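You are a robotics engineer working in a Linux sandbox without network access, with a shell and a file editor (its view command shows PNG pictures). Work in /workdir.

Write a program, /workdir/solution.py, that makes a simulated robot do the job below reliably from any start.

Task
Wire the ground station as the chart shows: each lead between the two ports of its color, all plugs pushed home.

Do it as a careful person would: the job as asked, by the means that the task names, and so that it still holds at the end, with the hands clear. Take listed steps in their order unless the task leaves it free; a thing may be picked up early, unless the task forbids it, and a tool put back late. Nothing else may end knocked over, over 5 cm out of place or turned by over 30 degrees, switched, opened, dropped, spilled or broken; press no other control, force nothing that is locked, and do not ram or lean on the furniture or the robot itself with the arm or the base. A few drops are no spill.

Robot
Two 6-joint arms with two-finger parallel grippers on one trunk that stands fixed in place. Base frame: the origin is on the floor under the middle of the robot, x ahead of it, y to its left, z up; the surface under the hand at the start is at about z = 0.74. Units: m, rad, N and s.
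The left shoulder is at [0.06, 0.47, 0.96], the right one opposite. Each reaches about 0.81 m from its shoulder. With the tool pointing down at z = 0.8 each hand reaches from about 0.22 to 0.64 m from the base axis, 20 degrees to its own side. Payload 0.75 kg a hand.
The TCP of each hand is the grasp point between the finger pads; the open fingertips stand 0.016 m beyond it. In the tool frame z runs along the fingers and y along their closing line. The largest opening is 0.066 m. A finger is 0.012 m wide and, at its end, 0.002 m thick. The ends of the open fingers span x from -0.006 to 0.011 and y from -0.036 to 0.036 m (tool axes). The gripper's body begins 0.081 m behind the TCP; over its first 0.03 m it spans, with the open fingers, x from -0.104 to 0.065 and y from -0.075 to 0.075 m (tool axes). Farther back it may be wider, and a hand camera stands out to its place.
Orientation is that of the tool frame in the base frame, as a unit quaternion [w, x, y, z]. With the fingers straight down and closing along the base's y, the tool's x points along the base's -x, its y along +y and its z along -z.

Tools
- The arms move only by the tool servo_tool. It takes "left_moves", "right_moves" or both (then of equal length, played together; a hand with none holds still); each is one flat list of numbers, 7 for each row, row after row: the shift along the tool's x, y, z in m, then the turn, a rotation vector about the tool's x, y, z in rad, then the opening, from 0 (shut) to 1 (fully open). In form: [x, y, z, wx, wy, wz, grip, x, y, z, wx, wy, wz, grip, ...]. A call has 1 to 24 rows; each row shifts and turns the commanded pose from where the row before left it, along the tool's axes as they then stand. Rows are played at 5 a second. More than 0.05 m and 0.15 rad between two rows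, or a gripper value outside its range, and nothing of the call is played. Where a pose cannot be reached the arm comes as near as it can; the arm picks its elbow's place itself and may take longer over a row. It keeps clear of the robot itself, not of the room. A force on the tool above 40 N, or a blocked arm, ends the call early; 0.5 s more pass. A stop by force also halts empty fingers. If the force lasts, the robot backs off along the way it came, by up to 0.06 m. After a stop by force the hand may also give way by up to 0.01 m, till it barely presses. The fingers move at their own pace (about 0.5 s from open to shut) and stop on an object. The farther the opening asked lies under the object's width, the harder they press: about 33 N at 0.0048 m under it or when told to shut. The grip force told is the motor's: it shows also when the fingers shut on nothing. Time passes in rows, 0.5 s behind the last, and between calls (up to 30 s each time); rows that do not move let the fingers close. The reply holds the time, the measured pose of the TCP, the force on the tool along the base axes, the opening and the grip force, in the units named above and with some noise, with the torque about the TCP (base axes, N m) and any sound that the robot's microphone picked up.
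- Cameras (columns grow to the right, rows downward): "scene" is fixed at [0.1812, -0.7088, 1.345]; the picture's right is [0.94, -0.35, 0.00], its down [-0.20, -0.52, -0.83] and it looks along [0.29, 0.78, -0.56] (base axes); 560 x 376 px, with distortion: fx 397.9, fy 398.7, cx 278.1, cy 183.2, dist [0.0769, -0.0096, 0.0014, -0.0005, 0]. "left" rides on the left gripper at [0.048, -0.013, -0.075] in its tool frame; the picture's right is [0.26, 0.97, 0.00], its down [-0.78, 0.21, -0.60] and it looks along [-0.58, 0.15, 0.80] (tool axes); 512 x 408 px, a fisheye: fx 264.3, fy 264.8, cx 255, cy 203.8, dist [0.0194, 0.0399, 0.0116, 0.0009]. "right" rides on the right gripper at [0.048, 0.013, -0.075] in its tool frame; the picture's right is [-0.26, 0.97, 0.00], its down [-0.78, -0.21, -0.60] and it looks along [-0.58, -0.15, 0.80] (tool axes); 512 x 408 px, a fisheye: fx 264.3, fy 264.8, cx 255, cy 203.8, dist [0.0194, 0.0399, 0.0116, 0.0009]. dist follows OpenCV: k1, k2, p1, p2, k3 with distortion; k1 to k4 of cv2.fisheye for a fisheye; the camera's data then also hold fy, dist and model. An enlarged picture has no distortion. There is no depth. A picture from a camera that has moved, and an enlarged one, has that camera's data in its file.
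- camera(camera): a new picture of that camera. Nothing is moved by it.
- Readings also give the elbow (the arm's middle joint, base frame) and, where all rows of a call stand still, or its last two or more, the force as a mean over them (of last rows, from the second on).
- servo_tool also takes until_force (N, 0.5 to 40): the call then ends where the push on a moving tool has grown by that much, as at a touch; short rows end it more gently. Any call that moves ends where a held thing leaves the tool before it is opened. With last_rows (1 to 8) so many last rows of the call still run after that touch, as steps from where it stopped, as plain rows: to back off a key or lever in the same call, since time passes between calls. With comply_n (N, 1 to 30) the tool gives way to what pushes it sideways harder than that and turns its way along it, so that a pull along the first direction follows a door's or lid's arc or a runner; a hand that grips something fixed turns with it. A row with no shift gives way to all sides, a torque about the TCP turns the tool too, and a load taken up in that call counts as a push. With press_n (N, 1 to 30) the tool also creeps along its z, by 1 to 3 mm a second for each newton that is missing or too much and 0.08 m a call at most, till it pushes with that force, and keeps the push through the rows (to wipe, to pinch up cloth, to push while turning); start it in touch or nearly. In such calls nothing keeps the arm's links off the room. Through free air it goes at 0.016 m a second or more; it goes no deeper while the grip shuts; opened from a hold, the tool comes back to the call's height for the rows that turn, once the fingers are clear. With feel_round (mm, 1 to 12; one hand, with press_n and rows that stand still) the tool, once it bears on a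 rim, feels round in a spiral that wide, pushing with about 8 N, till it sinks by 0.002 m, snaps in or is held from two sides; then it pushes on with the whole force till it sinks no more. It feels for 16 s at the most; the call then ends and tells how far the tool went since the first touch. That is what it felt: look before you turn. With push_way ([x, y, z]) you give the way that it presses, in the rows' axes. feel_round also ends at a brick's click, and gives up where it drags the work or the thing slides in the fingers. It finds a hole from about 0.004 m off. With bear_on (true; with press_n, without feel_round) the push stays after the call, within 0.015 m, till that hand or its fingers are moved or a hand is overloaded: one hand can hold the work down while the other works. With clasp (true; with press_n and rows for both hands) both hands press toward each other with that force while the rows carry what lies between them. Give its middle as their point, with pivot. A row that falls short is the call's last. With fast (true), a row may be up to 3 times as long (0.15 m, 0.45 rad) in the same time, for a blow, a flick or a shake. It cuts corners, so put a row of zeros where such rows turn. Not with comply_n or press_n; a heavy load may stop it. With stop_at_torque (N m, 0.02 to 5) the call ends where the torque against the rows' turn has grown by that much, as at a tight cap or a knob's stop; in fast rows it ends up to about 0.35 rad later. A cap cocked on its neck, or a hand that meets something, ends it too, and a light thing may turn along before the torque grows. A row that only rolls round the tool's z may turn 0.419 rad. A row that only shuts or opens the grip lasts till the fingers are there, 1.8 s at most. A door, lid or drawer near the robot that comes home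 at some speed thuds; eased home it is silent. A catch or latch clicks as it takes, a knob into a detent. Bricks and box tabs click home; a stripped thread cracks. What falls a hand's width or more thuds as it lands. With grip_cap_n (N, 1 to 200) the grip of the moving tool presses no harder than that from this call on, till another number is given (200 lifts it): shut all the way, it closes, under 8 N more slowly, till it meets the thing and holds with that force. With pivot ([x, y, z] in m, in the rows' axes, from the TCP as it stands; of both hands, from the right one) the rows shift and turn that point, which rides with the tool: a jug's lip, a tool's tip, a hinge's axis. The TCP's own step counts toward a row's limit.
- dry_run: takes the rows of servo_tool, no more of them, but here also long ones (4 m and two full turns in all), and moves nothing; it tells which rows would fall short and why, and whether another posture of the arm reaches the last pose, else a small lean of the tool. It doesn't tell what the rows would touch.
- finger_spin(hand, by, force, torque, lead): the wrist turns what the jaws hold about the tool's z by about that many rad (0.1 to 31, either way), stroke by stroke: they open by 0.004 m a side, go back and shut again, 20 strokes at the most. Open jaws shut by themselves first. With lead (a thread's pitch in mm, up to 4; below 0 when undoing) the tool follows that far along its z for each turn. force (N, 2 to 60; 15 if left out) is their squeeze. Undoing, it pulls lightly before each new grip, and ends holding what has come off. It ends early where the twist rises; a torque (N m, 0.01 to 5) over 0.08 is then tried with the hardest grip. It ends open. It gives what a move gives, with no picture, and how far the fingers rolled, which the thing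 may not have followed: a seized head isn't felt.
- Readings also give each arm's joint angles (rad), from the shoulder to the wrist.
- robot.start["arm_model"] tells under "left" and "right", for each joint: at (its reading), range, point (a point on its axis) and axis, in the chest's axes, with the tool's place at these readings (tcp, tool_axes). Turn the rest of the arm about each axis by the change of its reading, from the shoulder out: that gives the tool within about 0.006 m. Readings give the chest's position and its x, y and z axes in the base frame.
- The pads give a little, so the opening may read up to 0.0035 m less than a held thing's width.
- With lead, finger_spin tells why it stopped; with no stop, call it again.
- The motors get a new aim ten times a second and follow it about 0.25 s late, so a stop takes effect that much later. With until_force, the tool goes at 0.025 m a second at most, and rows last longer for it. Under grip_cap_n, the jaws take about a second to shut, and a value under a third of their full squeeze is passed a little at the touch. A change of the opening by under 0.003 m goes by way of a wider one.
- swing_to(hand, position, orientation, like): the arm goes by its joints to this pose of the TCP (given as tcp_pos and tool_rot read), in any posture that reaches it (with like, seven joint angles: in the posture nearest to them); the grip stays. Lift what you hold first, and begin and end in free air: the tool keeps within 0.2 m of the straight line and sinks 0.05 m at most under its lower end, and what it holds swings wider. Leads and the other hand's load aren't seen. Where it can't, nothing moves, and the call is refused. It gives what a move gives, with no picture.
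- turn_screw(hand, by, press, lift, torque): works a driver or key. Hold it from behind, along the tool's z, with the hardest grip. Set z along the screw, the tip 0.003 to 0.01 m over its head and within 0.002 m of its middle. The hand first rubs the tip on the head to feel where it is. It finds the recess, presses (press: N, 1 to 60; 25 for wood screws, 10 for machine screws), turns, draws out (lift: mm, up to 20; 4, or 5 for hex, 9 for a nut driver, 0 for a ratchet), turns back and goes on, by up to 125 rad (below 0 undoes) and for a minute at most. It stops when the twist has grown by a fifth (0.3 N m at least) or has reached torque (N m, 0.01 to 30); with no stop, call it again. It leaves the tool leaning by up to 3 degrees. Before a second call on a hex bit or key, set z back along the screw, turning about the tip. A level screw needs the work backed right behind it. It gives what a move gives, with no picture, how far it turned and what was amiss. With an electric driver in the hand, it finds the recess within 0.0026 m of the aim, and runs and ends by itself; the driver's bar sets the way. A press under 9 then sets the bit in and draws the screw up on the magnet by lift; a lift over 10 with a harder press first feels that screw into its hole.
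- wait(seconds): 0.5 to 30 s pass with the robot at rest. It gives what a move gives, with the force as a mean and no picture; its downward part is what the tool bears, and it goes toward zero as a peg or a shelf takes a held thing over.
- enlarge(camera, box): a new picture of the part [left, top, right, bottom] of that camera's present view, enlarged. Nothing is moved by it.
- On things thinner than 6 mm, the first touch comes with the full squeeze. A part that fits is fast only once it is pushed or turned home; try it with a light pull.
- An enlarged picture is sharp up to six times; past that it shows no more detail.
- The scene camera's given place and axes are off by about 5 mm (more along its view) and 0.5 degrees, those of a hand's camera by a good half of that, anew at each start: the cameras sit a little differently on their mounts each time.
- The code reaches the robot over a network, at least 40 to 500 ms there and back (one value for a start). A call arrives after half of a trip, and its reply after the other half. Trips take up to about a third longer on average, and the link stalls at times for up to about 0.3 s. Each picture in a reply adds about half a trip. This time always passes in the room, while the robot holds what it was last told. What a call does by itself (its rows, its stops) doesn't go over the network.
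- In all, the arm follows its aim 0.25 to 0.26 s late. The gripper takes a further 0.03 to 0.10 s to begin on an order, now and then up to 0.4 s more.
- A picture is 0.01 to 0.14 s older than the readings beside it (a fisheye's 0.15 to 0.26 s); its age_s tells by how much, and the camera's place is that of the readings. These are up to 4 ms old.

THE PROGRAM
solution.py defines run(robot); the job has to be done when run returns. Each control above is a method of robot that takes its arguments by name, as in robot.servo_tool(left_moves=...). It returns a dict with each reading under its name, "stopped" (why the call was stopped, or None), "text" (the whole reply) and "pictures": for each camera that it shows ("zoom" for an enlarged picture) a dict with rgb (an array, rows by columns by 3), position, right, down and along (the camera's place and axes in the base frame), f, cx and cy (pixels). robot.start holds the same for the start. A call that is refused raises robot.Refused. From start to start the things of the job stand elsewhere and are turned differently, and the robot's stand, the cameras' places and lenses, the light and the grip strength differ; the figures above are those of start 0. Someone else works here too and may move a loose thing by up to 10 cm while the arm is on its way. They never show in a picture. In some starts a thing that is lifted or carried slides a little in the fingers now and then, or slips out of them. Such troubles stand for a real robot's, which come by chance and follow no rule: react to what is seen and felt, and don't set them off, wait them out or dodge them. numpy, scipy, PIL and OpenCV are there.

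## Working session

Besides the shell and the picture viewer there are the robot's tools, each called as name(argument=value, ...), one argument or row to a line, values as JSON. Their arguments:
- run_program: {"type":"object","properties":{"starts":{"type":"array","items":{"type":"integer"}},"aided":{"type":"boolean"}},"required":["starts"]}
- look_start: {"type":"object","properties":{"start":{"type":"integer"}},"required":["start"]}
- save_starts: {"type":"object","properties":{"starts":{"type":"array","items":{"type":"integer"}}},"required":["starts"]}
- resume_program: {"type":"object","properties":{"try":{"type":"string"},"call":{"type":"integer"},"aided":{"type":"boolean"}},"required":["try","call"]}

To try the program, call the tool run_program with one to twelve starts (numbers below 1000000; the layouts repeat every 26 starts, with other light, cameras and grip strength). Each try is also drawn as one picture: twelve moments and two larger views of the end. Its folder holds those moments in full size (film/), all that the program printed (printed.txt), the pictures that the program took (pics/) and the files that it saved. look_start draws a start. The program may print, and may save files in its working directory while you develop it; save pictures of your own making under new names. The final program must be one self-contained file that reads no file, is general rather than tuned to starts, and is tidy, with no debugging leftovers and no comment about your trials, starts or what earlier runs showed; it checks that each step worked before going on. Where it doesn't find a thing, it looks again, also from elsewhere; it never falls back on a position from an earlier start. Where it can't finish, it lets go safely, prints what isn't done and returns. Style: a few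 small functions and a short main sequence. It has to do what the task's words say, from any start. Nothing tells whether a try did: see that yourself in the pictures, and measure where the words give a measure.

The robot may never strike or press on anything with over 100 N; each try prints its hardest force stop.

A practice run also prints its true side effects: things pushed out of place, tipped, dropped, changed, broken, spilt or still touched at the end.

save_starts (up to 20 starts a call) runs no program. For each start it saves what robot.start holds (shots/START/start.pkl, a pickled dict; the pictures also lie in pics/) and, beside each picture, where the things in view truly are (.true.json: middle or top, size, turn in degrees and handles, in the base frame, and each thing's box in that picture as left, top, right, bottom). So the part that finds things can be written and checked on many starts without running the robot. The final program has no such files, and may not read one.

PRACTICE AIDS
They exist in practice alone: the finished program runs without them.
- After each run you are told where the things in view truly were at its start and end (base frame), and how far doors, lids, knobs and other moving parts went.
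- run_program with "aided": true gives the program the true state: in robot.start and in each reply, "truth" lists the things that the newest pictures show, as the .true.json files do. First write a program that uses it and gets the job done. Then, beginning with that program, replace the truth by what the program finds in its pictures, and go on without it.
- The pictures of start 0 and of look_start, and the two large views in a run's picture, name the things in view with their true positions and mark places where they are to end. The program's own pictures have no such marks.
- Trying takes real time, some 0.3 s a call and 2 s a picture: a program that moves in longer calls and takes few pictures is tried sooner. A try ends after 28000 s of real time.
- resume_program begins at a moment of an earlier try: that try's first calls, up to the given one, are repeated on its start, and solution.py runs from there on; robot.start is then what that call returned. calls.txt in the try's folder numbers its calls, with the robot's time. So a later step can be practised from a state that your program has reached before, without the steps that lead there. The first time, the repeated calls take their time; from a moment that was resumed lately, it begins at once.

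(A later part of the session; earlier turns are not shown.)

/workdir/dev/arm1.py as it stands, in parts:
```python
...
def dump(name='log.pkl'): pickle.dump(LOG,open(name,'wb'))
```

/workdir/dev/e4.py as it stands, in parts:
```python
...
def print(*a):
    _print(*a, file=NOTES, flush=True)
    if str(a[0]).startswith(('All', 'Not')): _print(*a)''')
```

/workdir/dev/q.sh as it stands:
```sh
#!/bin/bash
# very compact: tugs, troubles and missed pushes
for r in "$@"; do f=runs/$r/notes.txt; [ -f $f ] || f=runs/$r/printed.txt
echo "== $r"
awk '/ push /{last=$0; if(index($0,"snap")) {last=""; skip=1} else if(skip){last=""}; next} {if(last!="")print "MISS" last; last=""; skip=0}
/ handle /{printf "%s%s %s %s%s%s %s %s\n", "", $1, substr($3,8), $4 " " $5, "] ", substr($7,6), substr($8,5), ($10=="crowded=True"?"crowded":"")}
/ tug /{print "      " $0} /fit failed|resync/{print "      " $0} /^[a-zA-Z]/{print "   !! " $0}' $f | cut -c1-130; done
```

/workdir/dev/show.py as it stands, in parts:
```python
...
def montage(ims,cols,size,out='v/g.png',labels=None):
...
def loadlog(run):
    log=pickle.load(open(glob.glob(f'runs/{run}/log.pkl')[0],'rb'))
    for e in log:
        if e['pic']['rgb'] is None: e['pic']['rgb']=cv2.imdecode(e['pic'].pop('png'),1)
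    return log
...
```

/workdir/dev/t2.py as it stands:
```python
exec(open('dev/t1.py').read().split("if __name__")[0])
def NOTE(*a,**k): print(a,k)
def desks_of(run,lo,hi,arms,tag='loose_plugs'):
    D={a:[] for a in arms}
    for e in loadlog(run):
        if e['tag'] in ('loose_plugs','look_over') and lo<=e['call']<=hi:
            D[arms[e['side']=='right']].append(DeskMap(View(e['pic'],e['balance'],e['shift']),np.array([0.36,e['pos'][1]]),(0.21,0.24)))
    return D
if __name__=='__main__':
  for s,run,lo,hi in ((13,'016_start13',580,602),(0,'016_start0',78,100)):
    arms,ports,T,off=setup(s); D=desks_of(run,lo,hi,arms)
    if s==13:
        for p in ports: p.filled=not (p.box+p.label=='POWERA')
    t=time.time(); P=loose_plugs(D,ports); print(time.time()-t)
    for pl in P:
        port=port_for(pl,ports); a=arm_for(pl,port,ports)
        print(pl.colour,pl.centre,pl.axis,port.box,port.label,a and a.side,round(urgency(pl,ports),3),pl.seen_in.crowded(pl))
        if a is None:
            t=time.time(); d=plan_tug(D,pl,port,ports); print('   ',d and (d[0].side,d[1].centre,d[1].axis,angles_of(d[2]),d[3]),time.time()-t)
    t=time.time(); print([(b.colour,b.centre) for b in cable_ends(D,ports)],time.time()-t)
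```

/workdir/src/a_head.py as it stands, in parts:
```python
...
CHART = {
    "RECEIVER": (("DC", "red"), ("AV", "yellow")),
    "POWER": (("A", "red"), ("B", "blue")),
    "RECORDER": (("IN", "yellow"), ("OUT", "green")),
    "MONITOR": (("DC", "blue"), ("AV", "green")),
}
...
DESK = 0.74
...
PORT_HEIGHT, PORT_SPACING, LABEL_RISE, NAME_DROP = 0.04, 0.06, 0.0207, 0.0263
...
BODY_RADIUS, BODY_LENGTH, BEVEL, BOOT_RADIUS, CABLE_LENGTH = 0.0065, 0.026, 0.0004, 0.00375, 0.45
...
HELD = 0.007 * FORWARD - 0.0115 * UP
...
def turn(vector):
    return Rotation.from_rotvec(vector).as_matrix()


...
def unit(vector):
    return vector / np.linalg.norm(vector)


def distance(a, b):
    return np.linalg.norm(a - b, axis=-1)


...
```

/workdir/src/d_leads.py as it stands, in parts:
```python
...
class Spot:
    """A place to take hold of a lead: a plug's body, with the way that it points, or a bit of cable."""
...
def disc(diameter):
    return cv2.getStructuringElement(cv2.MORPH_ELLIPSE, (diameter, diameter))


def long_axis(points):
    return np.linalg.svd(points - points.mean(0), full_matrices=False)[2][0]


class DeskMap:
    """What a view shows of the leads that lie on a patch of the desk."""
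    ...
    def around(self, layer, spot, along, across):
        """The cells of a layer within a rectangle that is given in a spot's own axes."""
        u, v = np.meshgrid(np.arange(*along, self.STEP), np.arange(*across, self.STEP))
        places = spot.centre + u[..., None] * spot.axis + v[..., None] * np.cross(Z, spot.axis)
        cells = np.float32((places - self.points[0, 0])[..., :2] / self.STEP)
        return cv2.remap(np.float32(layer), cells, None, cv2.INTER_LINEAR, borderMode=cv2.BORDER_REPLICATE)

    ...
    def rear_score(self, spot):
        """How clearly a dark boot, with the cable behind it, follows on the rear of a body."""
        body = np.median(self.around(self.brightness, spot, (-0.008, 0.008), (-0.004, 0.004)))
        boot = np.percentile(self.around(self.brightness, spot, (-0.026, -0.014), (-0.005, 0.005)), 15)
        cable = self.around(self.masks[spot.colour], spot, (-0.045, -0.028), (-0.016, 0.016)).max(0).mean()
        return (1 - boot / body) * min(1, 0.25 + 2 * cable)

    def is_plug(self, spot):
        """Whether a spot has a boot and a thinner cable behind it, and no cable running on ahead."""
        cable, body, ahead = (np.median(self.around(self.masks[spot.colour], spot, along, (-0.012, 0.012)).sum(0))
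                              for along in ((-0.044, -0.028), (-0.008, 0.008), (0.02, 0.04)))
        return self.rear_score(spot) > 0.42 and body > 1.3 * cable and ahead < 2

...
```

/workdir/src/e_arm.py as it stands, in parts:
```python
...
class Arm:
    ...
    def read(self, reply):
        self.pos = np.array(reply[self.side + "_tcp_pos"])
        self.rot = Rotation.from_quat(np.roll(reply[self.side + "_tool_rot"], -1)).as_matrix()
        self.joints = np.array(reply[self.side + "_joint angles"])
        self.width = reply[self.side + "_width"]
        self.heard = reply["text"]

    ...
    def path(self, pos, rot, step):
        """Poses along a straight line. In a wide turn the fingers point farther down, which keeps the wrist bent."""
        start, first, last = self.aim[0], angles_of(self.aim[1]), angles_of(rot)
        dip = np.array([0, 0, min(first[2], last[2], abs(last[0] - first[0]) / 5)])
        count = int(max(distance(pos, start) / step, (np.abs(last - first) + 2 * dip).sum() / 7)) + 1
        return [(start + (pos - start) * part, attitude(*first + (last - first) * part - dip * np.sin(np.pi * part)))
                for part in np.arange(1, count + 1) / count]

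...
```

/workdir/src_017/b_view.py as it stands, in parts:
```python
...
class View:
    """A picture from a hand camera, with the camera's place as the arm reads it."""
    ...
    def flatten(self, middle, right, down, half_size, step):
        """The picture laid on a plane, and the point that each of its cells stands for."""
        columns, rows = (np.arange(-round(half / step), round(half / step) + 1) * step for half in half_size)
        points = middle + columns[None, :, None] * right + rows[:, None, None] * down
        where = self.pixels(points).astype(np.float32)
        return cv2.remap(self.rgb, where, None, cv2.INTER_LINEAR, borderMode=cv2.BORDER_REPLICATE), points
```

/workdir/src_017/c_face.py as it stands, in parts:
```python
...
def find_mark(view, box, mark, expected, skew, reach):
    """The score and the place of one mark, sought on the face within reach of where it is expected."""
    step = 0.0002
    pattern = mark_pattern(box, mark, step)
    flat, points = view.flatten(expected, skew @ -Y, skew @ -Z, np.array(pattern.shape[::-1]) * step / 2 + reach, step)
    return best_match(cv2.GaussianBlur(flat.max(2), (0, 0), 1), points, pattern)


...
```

View /workdir/v/g.png

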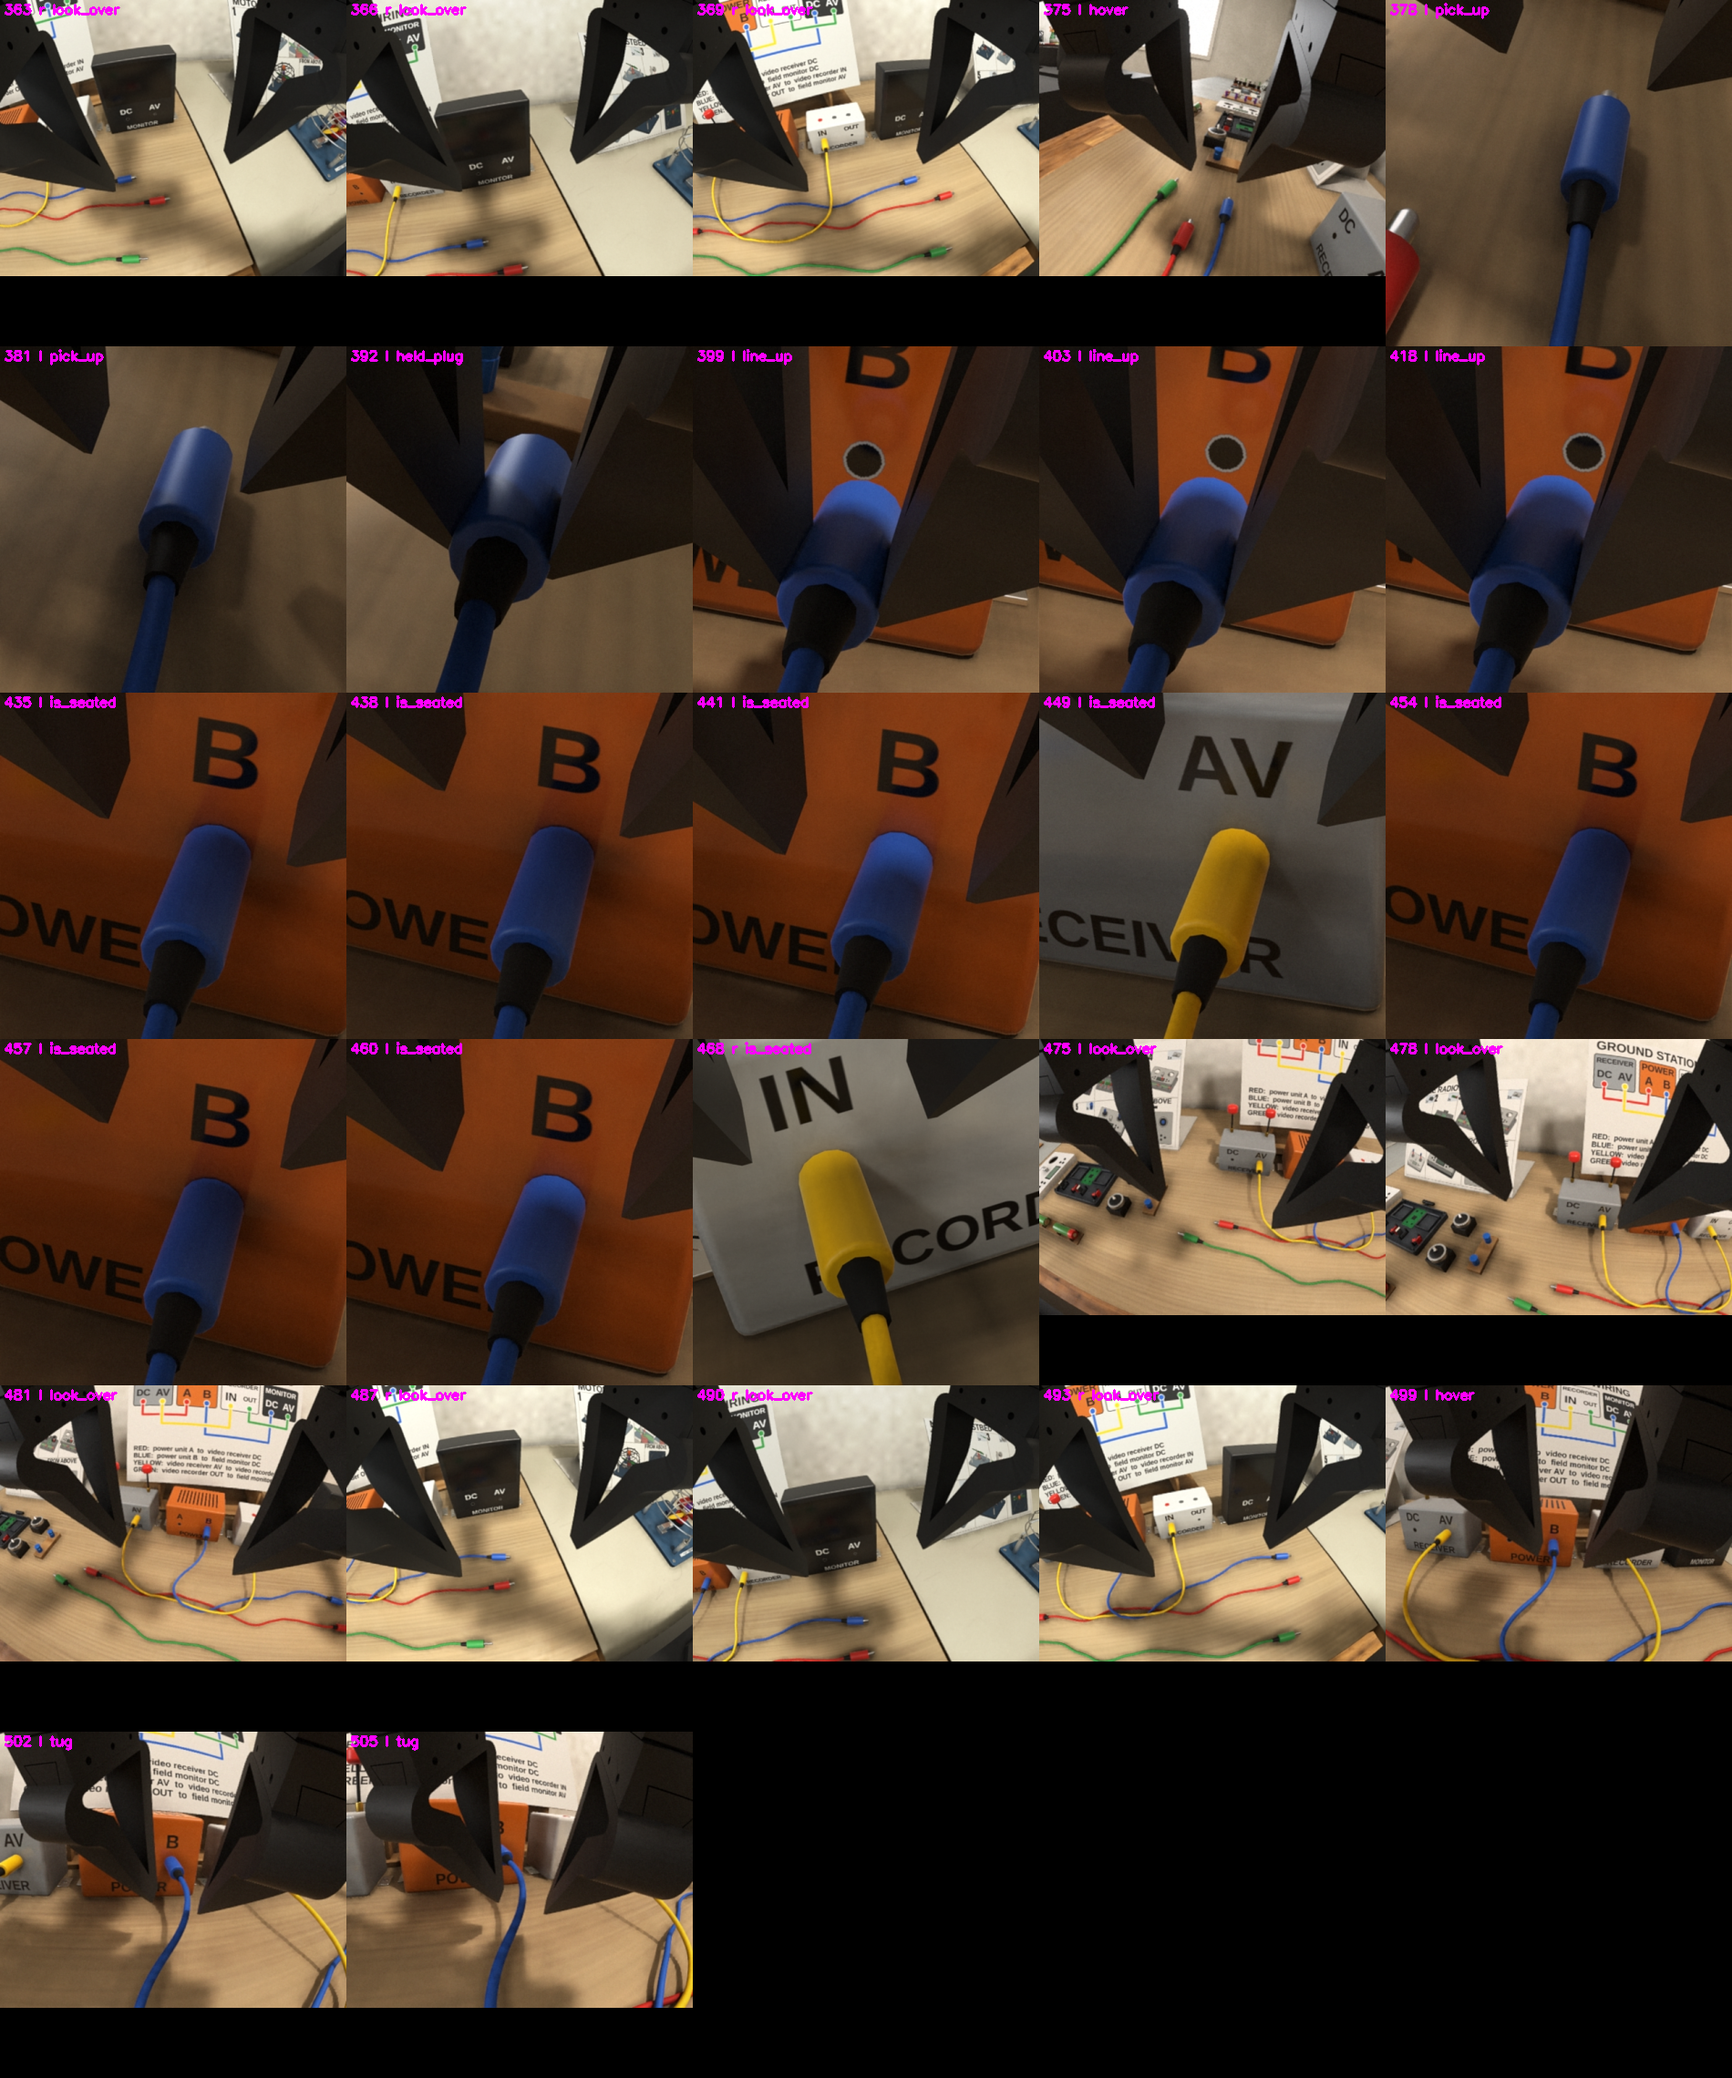

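```bash
cd /workdir; cat dev/l.py; cat dev/sub.py; cat mk.sh; nproc; cat > dev/u1.py <<'E'
exec(open('dev/l.py').read())
import sys,glob,os
from multiprocessing import Pool
YS=dict(zip([(b,l) for b in CHART for l,_ in CHART[b]],(0.27,0.21,0.115,0.055,-0.04,-0.10,-0.21,-0.27)))
def work(run):
    out=[]
    notes={int(l.split()[0]):l.split()[2][5:] for l in open(f'runs/{run}/notes.txt') if ' seated ' in l}
    for e in loadlog(run):
        if e['tag']!='is_seated' or not e.get('fit'): continue
        name=notes[e['call']]; box=[b for b in CHART if name.startswith(b)][0]; label=name[len(box):]
        colour=dict(CHART[box])[label]
        v=View(e['pic'],e['balance'],e['shift']); c,ax=e['fit']
        t=min((t for t in e['truth'] if t['name']==colour+' plug'),key=lambda t:distance(np.array(t['centre']),c),default=None)
        if t is None: continue
        out.append((run,e['call'],e['side'],name,t['centre'],t['yaw'],t['tilt'],(c-e['guess'][1])*1000))
    return out
runs=[os.path.basename(r) for r in sorted(glob.glob('runs/02[12]_*'))]
with Pool(4) as p: R=sum(p.map(work,runs),[])
last={}
for r in R: last[(r[0],r[3])]=r
import collections
for run in runs:
    print(run,' '.join(f"{int(round(r[4][0]*1000))-500}/{abs(r[5]):.0f}" for k,r in sorted(last.items(),key=lambda kv:-kv[1][4][1]) if k[0]==run))
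E
python3 dev/u1.py
```

```text
import sys,pickle,time; sys.path.insert(0,'dev')
import glob
exec(''.join(open(f).read() for f in sorted(glob.glob('src/[a-y]_*.py'))))
from show import montage,loadlog
np.set_printoptions(precision=3,suppress=True,linewidth=200)
def NOTE(*a,**k): pass
def sub(f,a,b):
    f='src/'+f+'.py'; s=open(f).read(); assert s.count(a)==1,(f,a,s.count(a)); open(f,'w').write(s.replace(a,b))
def func(f,name,new,indent=''):
    """replace a whole def"""
    import re
    f='src/'+f+'.py'; s=open(f).read()
    m=re.search(r'^'+indent+r'def '+name+r'\(.*?\n(?=\n+'+(indent and '(?:'+indent+r'|)')+r'\S|\Z)',s,re.S|re.M); assert m,name
    open(f,'w').write(s[:m.start()]+new.lstrip('\n')+s[m.end():])
#!/bin/bash
cd /workdir; cat src/[a-y]_*.py src/z_hook.py > solution.py; python3 -m pyflakes solution.py 2>/dev/null; python3 -c "import ast;ast.parse(open('solution.py').read())"
2multiprocessing.pool.RemoteTraceback: 
"""
Traceback (most recent call last):
  File "/workdir/dev/u1.py", line 7, in work
    notes={int(l.split()[0]):l.split()[2][5:] for l in open(f'runs/{run}/notes.txt') if ' seated ' in l}
                                                       ~~~~^^^^^^^^^^^^^^^^^^^^^^^^^
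FileNotFoundError: [Errno 2] No such file or directory: 'runs/021_start1/notes.txt'
"""

The above exception was the direct cause of the following exception:

Traceback (most recent call last):
  File "/workdir/dev/u1.py", line 18, in <module>
    with Pool(4) as p: R=sum(p.map(work,runs),[])
                             ~~~~~^^^^^^^^^^^
FileNotFoundError: [Errno 2] No such file or directory: 'runs/021_start1/notes.txt'
```

```bash
cd /workdir; sed -i "s#open(f'runs/{run}/notes.txt')#open(f'runs/{run}/notes.txt' if os.path.exists(f'runs/{run}/notes.txt') else f'runs/{run}/printed.txt')#; s/Pool(4)/Pool(2)/" dev/u1.py; time python3 dev/u1.py; tail -30 runs/022_start48/printed.txt | cut -c1-400
```

```text
021_start1 17/85 19/90 17/90 16/96 19/90 19/88 17/90 19/90
021_start12 17/92 19/90 17/90 17/90 19/92 19/89 17/93 19/90
021_start14 17/92 19/89 17/86 17/90 19/89 19/89 17/89 19/90
021_start18 17/91 19/89 16/96 17/91 19/89 19/88 17/92 19/89
021_start20 17/87 19/90 17/92 17/90 19/90 19/89 17/88 19/88
021_start21 17/89 19/91 17/93 16/107 19/88 19/90 16/86 19/89
021_start4 17/90 19/87 17/88 17/69 19/90 19/89 17/89 19/89
021_start7 16/89 19/91 17/90 16/85 19/91 19/88 17/90 19/90
022_start28 17/83 19/91 17/91 17/91 19/79 19/89 17/91 19/89
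022_start29 17/89 19/91 17/92 17/88 19/89 19/86 17/89 19/89
022_start32 17/90 19/91 17/91 17/90 19/88 19/87 17/88 19/89
022_start35 17/88 19/91 17/88 17/89 19/94 19/86 16/92 19/90
022_start37 17/88 19/90 17/90 17/91 19/88 19/91 17/88 19/89
022_start41 17/85 19/91 17/91 17/88 19/92 19/89 17/91 19/90
022_start42 17/81 19/86 17/90 17/91 19/90 19/90 17/89 19/90
022_start43 17/91 19/90 17/89 17/91 19/89 19/89 17/91 19/90
022_start45 17/90 19/89 17/90 17/87 19/89 19/89 17/87 19/89
022_start48 14/94 19/93 17/94 17/93 19/87 19/88 17/91 19/90
022_start49 17/91 19/90 17/87 11/76 19/91 17/91 19/91
022_start50 17/89 19/89 17/91 17/93 19/89 19/88 17/92 19/90
Not plugged in: POWER A
real	0m15.568s
user	0m25.814s
sys	0m1.834s
```

```bash
cd /workdir; cat > dev/u2.py <<'E'
exec(open('dev/l.py').read())
import sys,glob,os,re
from multiprocessing import Pool
def work(run):
    out=[]; f=f'runs/{run}/notes.txt' if os.path.exists(f'runs/{run}/notes.txt') else f'runs/{run}/printed.txt'
    notes={int(l.split()[0]):l.split()[2][5:] for l in open(f) if ' seated ' in l}
    sk={}
    for l in open(f):
        m=re.search(r' box box=(\w+) arm=(\w+) .*skew=\[(.*)\]',l)
        if m: sk[m[1],m[2]]=turn(np.radians([float(x) for x in m[3].split()]))
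    for e in loadlog(run):
        if e['tag']!='is_seated' or not e.get('fit'): continue
        name=notes[e['call']]; box=[b for b in CHART if name.startswith(b)][0]; label=name[len(box):]
        colour=dict(CHART[box])[label]; skew=sk[box,e['side']]
        v=View(e['pic'],e['balance'],e['shift']); c,ax=e['fit']
        t=min((t for t in e['truth'] if t['name']==colour+' plug'),key=lambda t:distance(np.array(t['centre']),c),default=None)
        if t is None: continue
        exp=c+ax*BODY_LENGTH/2+skew@Z*LABEL_RISE
        s,p=find_mark(v,box,label,exp,skew,0.008)
        out.append((run,e['call'],e['side'],name,t['centre'][0],s,skew.T@(p-exp)*1000,(c-e['guess'][1])*1000,skew.T@unit(c-v.place)))
    return out
runs=[os.path.basename(r) for r in sorted(glob.glob('runs/02[12]_*'))]
with Pool(2) as p: R=sum(p.map(work,runs),[])
pickle.dump(R,open('v/u2.pkl','wb'))
import collections
G=collections.defaultdict(list)
for r in R: G[r[3],r[2],r[4]].append(r)
for k in sorted(G):
    g=G[k]; s=np.array([r[5] for r in g]); o=np.array([r[6] for r in g]); ok=s>0.55
    print(k,len(g),'ok',ok.sum(),'score',np.percentile(s,[0,10,50]), 'y',ok.any() and np.percentile(o[ok,1],[0,50,100]),'z',ok.any() and np.percentile(o[ok,2],[0,10,50,90,100]), np.mean([r[8] for r in g],0))
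E
time python3 dev/u2.py
```

```text
('MONITORAV', 'right', 0.519) 66 ok 63 score [0.517 0.624 0.808] y [-0.6 -0.2  0. ] z [-1.4  -1.36 -1.   -0.8  -0.8 ] [ 0.732 -0.152 -0.662]
('MONITORDC', 'right', 0.516) 9 ok 6 score [0.523 0.54  0.571] y [-0.4 -0.2  0.2] z [-1.2 -1.2 -0.9 -0.6 -0.6] [ 0.684 -0.174 -0.706]
('MONITORDC', 'right', 0.517) 78 ok 77 score [0.49  0.674 0.833] y [-0.6 -0.2 -0.2] z [-1.2 -1.2 -0.8 -0.8 -0.8] [ 0.729 -0.157 -0.663]
('POWERA', 'left', 0.517) 81 ok 81 score [0.585 0.756 0.885] y [-0.   0.2  0.4] z [-1.2 -0.8 -0.6 -0.6 -0.4] [ 0.724  0.056 -0.685]
('POWERA', 'right', 0.516) 5 ok 4 score [0.425 0.494 0.605] y [0.2 0.3 0.4] z [-0.8  -0.74 -0.6  -0.6  -0.6 ] [ 0.754  0.057 -0.654]
('POWERA', 'right', 0.517) 2 ok 2 score [0.728 0.745 0.812] y [-0. -0. -0.] z [-0.6 -0.6 -0.6 -0.6 -0.6] [ 0.75   0.043 -0.659]
('POWERB', 'left', 0.511) 9 ok 9 score [0.834 0.834 0.84 ] y [-1.8 -1.6 -1.4] z [2.   2.   2.8  2.84 3.  ] [ 0.698  0.129 -0.703]
('POWERB', 'left', 0.512) 6 ok 6 score [0.849 0.85  0.861] y [-1.2 -1.  -0.8] z [1.6 1.7 2.4 2.4 2.4] [ 0.701  0.118 -0.701]
('POWERB', 'left', 0.513) 6 ok 6 score [0.866 0.866 0.868] y [-0.8 -0.8 -0.8] z [1.2 1.2 1.8 1.8 1.8] [ 0.698  0.114 -0.705]
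('POWERB', 'left', 0.514) 6 ok 6 score [0.876 0.878 0.885] y [-0.6 -0.6 -0.6] z [0.6 0.7 1.  1.1 1.2] [ 0.702  0.109 -0.703]
('POWERB', 'left', 0.515) 3 ok 3 score [0.883 0.884 0.888] y [-0.4 -0.4 -0.4] z [0.4  0.44 0.6  0.76 0.8 ] [ 0.697  0.111 -0.707]
('POWERB', 'left', 0.516) 5 ok 4 score [0.465 0.602 0.818] y [0.  0.2 0.2] z [-0.6  -0.54 -0.4  -0.4  -0.4 ] [ 0.771  0.012 -0.634]
('POWERB', 'left', 0.517) 66 ok 64 score [0.44  0.717 0.906] y [-0.2  0.2  0.4] z [-1.  -0.8 -0.8 -0.6 -0.4] [ 0.742  0.034 -0.664]
('POWERB', 'right', 0.516) 3 ok 2 score [0.515 0.585 0.869] y [0.4 0.4 0.4] z [-0.6 -0.6 -0.6 -0.6 -0.6] [ 0.737  0.181 -0.649]
('POWERB', 'right', 0.517) 2 ok 2 score [0.72  0.74  0.819] y [0.2 0.2 0.2] z [-0.8 -0.8 -0.8 -0.8 -0.8] [ 0.705  0.172 -0.687]
('RECEIVERAV', 'left', 0.519) 99 ok 98 score [0.508 0.636 0.787] y [-0.4  0.   0.2] z [-0.6 -0.6 -0.2  0.2  0.2] [ 0.737  0.18  -0.649]
('RECEIVERDC', 'left', 0.514) 11 ok 11 score [0.637 0.666 0.739] y [0.4 0.6 0.6] z [0.8 0.8 0.8 0.8 0.8] [ 0.757  0.155 -0.634]
('RECEIVERDC', 'left', 0.516) 6 ok 6 score [0.798 0.826 0.907] y [-0.6 -0.2 -0.2] z [-0.  0.  0.  0.  0.] [ 0.729  0.171 -0.662]
('RECEIVERDC', 'left', 0.517) 84 ok 84 score [0.59  0.66  0.848] y [-0.   0.2  0.4] z [-0.8 -0.6 -0.4 -0.2 -0.2] [ 0.725  0.174 -0.663]
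('RECORDERIN', 'left', 0.519) 6 ok 5 score [0.456 0.534 0.74 ] y [-0.2  0.   0. ] z [-0.4  -0.4  -0.4  -0.28 -0.2 ] [ 0.73  -0.076 -0.679]
('RECORDERIN', 'right', 0.519) 100 ok 98 score [0.434 0.648 0.858] y [-0.4  0.   0.2] z [-0.8  -0.46 -0.2   0.    0.2 ] [ 0.742 -0.017 -0.666]
('RECORDEROUT', 'left', 0.519) 22 ok 2 score [0.235 0.348 0.398] y [-0.4 -0.3 -0.2] z [-0.4  -0.38 -0.3  -0.22 -0.2 ] [ 0.756 -0.125 -0.641]
('RECORDEROUT', 'right', 0.519) 33 ok 26 score [0.504 0.523 0.592] y [-0.4 -0.   0.2] z [-0.4 -0.4 -0.2 -0.2 -0.2] [ 0.729 -0.007 -0.678]
real	0m17.681s
user	0m30.206s
sys	0m1.600s
```

```bash
cd /workdir; cat dev/t3.py; cat dev/r2.py; dev/q.sh 022_start35 022_start37 022_start50
```

```text
exec(open('dev/t2.py').read().split("if __name__=='__main__':\n  for s,run")[0])
for s,run,lo,hi in ((18,'017_start18',1380,1405),(10,'017_start10',1900,1935)):
    arms,ports,T,off=setup(s); D=desks_of(run,lo,hi,arms)
    for p in ports: p.filled=not (p.colour=='green')
    P=loose_plugs(D,ports)
    for pl in P:
        port=port_for(pl,ports); a=arm_for(pl,port,ports)
        print(pl.colour,pl.centre,pl.axis,port.box,port.label,a and a.side,round(urgency(pl,ports),3),pl.seen_in.crowded(pl))
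        t=time.time(); d=plan_tug(D,pl,port,ports); print('   ',d and (d[0].side,d[1].centre,d[1].axis,angles_of(d[2]),d[3]),time.time()-t)
exec(open('dev/l.py').read())
ims=[]
for e in loadlog(sys.argv[1]):
    if e['tag']=='look_over' and int(sys.argv[2])<=e['call']<=int(sys.argv[3]):
        v=View(e['pic'],e['balance'],e['shift']); d=DeskMap(v,np.array([0.36,e['pos'][1]]),(0.21,0.24))
        rgb,_=v.flatten(np.r_[0.36,e['pos'][1],DESK+BODY_RADIUS],X,Y,(0.21,0.24),0.001); im=(rgb*255).clip(0,255).astype(np.uint8).copy()
        for c in TINT:
            for p in d.plugs(c):
                print(e['call'],c,p.centre,p.axis,round(d.rear_score(p),2),distance(p.centre[:2],v.place[:2]).round(3))
                cv2.circle(im,tuple(int(q) for q in ((p.centre-d.points[0,0])[:2]/0.001)),22,(255,0,255),1)
        ims.append(im[::-1])
montage(ims,3,560)
== 022_start35
101 yellow at=[0.493 0.273] RECEIVERAV None 
       101 tug arm=left at=[0.483 0.228 0.746] angles=[58.8 -0.0 30.0] end=[0.380 0.240 0.747]
152 red at=[0.471 -0.148] POWERA None 
       152 tug arm=right at=[0.447 -0.109 0.746] angles=[-63.3 0.0 30.0] end=[0.340 -0.080 0.747]
203 red at=[0.369 -0.142] POWERA left 
282 yellow at=[0.390 0.288] RECEIVERAV left crowded
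       282 tug arm=left at=[0.382 0.101 0.746] angles=[-101.6 0.0 30.0] end=[0.420 0.040 0.747]
343 yellow at=[0.403 0.236] RECEIVERAV left 
418 yellow at=[0.402 -0.212] RECORDERIN right 
   !! the yellow lead did not lie to hand where it had been seen
462 yellow at=[0.403 -0.211] RECORDERIN right 
   !! the yellow lead did not lie to hand where it had been seen
506 yellow at=[0.403 -0.212] RECORDERIN right 
       506 tug arm=right at=[0.390 -0.168 0.746] angles=[-75.4 0.0 30.0] end=[0.340 -0.120 0.746]
574 yellow at=[0.356 -0.150] RECORDERIN right 
   !! the yellow lead did not lie to hand where it had been seen
618 red at=[0.359 0.325] RECEIVERDC left 
696 yellow at=[0.356 -0.151] RECORDERIN right 
   !! the yellow lead did not lie to hand where it had been seen
745 yellow at=[0.356 -0.151] RECORDERIN right 
       745 tug arm=left at=[0.346 -0.106 0.746] angles=[-78.1 -0.0 30.0] end=[0.340 -0.040 0.746]
817 blue at=[0.288 -0.156] MONITORDC right 
902 yellow at=[0.364 -0.111] RECORDERIN right 
   !! the yellow lead did not lie to hand where it had been seen
959 green at=[0.266 -0.241] MONITORAV right 
1045 green at=[0.289 0.135] RECORDEROUT right 
1138 blue at=[0.255 0.167] POWERB left 
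   !! the left arm did not get through: out of reach
1206 blue at=[0.255 0.167] POWERB left 
   !! the left arm did not get through: out of reach
1274 blue at=[0.255 0.168] POWERB left 
      1274 tug arm=left at=[0.334 -0.035 0.746] angles=[-47.4 0.0 30.0] end=[0.380 -0.080 0.746]
1364 blue at=[0.269 0.134] POWERB left 
1441 yellow at=[0.321 -0.130] RECORDERIN right 
   !! All eight plugs are home.
== 022_start37
101 yellow at=[0.479 0.322] RECEIVERAV left 
   !! from close by, the yellow plug did not lie to hand
135 yellow at=[0.479 0.322] RECEIVERAV left 
   !! from close by, the yellow plug did not lie to hand
169 yellow at=[0.480 0.322] RECEIVERAV left 
       169 tug arm=left at=[0.472 0.259 0.746] angles=[-72.4 0.0 30.0] end=[0.420 0.200 0.747]
219 yellow at=[0.438 -0.190] RECORDERIN None 
       219 tug arm=right at=[0.458 -0.148 0.746] angles=[-76.2 0.0 30.0] end=[0.340 -0.200 0.747]
271 yellow at=[0.340 -0.247] RECORDERIN right 
356 yellow at=[0.393 0.343] RECEIVERAV left 
432 red at=[0.354 0.282] RECEIVERDC left 
512 blue at=[0.388 -0.155] MONITORDC right crowded
       512 tug arm=left at=[0.327 0.230 0.747] angles=[-89.8 0.0 30.0] end=[0.300 0.280 0.746]
582 blue at=[0.392 -0.092] MONITORDC right 
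667 red at=[0.363 -0.139] POWERA left 
749 green at=[0.330 -0.309] MONITORAV right 
833 blue at=[0.322 0.206] POWERB left crowded
       833 tug arm=right at=[0.387 -0.037 0.746] angles=[113.3 0.0 30.0] end=[0.420 -0.080 0.746]
924 blue at=[0.313 0.185] POWERB left crowded
       924 tug arm=right at=[0.347 -0.015 0.747] angles=[112.3 0.0 30.0] end=[0.340 -0.080 0.746]
1015 green at=[0.269 0.113] RECORDEROUT right 
1146 blue at=[0.300 0.143] POWERB None crowded
      1146 tug arm=right at=[0.323 -0.037 0.746] angles=[105.5 0.0 30.0] end=[0.300 -0.120 0.746]
1239 blue at=[0.299 0.052] POWERB left 
   !! All eight plugs are home.
== 022_start50
101 yellow at=[0.474 0.304] RECEIVERAV left 
   !! from close by, the yellow plug did not lie to hand
135 yellow at=[0.475 0.304] RECEIVERAV left 
   !! from close by, the yellow plug did not lie to hand
169 yellow at=[0.475 0.304] RECEIVERAV left 
       169 tug arm=left at=[0.467 0.248 0.746] angles=[-71.6 0.0 30.0] end=[0.420 0.200 0.747]
221 yellow at=[0.449 -0.217] RECORDERIN None 
       221 tug arm=right at=[0.468 -0.174 0.746] angles=[-70.5 0.0 30.0] end=[0.340 -0.160 0.747]
273 yellow at=[0.348 -0.209] RECORDERIN right 
356 yellow at=[0.371 0.313] RECEIVERAV left 
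   !! the yellow lead did not lie to hand where it had been seen
395 red at=[0.399 -0.159] POWERA None 
       395 tug arm=right at=[0.386 -0.112 0.746] angles=[-80.0 0.0 30.0] end=[0.340 -0.080 0.746]
455 red at=[0.354 -0.121] POWERA left 
543 yellow at=[0.371 0.313] RECEIVERAV left 
   !! the yellow lead did not lie to hand where it had been seen
590 yellow at=[0.371 0.313] RECEIVERAV left 
       590 tug arm=left at=[0.431 0.268 0.746] angles=[108.2 0.0 30.0] end=[0.420 0.160 0.747]
656 yellow at=[0.426 0.244] RECEIVERAV left 
742 blue at=[0.294 -0.329] MONITORDC right 
826 blue at=[0.315 0.185] POWERB left crowded
       826 tug arm=right at=[0.318 0.036 0.746] angles=[92.2 0.0 30.0] end=[0.260 -0.040 0.746]
909 blue at=[0.292 0.117] POWERB left 
989 red at=[0.263 0.440] RECEIVERDC left 
1070 green at=[0.254 -0.257] MONITORAV right 
1152 green at=[0.248 0.117] RECORDEROUT right 
MISS1207 push err=[2.2 1.3 -1.3] push=7.50 F[-9.4 -0.1 2.4] w11.0  true [0.507, -0.099, 0.779] 93.0 91
   !! All eight plugs are home.
```

```bash
cd /workdir; cat dev/t2.py; cat > dev/u3.py <<'E'
exec(open('dev/l.py').read())
import sys
ims=[];labels=[]
for spec in sys.argv[1:]:
    run,call,colour=spec.split(':')
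    e=min((e for e in loadlog(run) if e['tag']=='hover' and e['call']>=int(call)),key=lambda e:e['call'])
    v=View(e['pic'],e['balance'],e['shift'])
    c=e['pos']+0.1*e['rot'][:,2]+e['rot']@HELD
    d=DeskMap(v,c,(0.14,0.14))
    rgb,_=v.flatten(np.r_[c[:2],DESK+BODY_RADIUS],X,Y,(0.14,0.14),0.001)
    mask=d.masks[colour]
    crossed = cv2.morphologyEx(mask, cv2.MORPH_CLOSE, disc(11)) & cv2.dilate(d.others[colour], disc(5))
    bodies = cv2.morphologyEx(cv2.morphologyEx(mask | crossed, cv2.MORPH_CLOSE, disc(3)), cv2.MORPH_OPEN, disc(9))
    count, lab = cv2.connectedComponents(bodies)
    print(spec,e['call'],c)
    for l in range(1,count):
        blob=d.points[lab==l]
        s=max((Spot(colour, blob.mean(0), way * long_axis(blob), d) for way in (1, -1)), key=d.rear_score)
        print('  ',len(blob),s.centre,s.axis,round(d.rear_score(s),2),[np.median(d.around(mask,s,a,(-0.012,0.012)).sum(0)) for a in ((-0.044, -0.028), (-0.008, 0.008), (0.02, 0.04))],d.is_plug(s))
    ims+=[e['pic']['rgb'][::-1,::-1],(rgb*255)[::-1],(mask*120+bodies*120)[::-1]]; labels+=[spec,'','']
montage(ims,3,450,labels=labels)
E
python3 dev/u3.py 022_start35:418:yellow 022_start35:574:yellow 022_start35:902:yellow 022_start50:356:yellow 022_start48:206:red
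```

```text
exec(open('dev/t1.py').read().split("if __name__")[0])
def NOTE(*a,**k): print(a,k)
def desks_of(run,lo,hi,arms,tag='loose_plugs'):
    D={a:[] for a in arms}
    for e in loadlog(run):
        if e['tag'] in ('loose_plugs','look_over') and lo<=e['call']<=hi:
            D[arms[e['side']=='right']].append(DeskMap(View(e['pic'],e['balance'],e['shift']),np.array([0.36,e['pos'][1]]),(0.21,0.24)))
    return D
if __name__=='__main__':
  for s,run,lo,hi in ((13,'016_start13',580,602),(0,'016_start0',78,100)):
    arms,ports,T,off=setup(s); D=desks_of(run,lo,hi,arms)
    if s==13:
        for p in ports: p.filled=not (p.box+p.label=='POWERA')
    t=time.time(); P=loose_plugs(D,ports); print(time.time()-t)
    for pl in P:
        port=port_for(pl,ports); a=arm_for(pl,port,ports)
        print(pl.colour,pl.centre,pl.axis,port.box,port.label,a and a.side,round(urgency(pl,ports),3),pl.seen_in.crowded(pl))
        if a is None:
            t=time.time(); d=plan_tug(D,pl,port,ports); print('   ',d and (d[0].side,d[1].centre,d[1].axis,angles_of(d[2]),d[3]),time.time()-t)
    t=time.time(); print([(b.colour,b.centre) for b in cable_ends(D,ports)],time.time()-t)
022_start35:418:yellow 421 [ 0.405 -0.21   0.749]
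022_start35:574:yellow 577 [ 0.359 -0.148  0.75 ]
022_start35:902:yellow 905 [ 0.367 -0.106  0.751]
022_start50:356:yellow 359 [0.371 0.309 0.748]
   57 [0.39  0.303 0.746] [-1.  0. -0.] 0.22 [np.float32(0.0), np.float32(11.5), np.float32(0.0)] False
022_start48:206:red 209 [0.381 0.165 0.742]
   370 [0.427 0.231 0.746] [0.616 0.788 0.   ] 0.83 [np.float32(4.4350586), np.float32(13.446289), np.float32(0.0)] True
```

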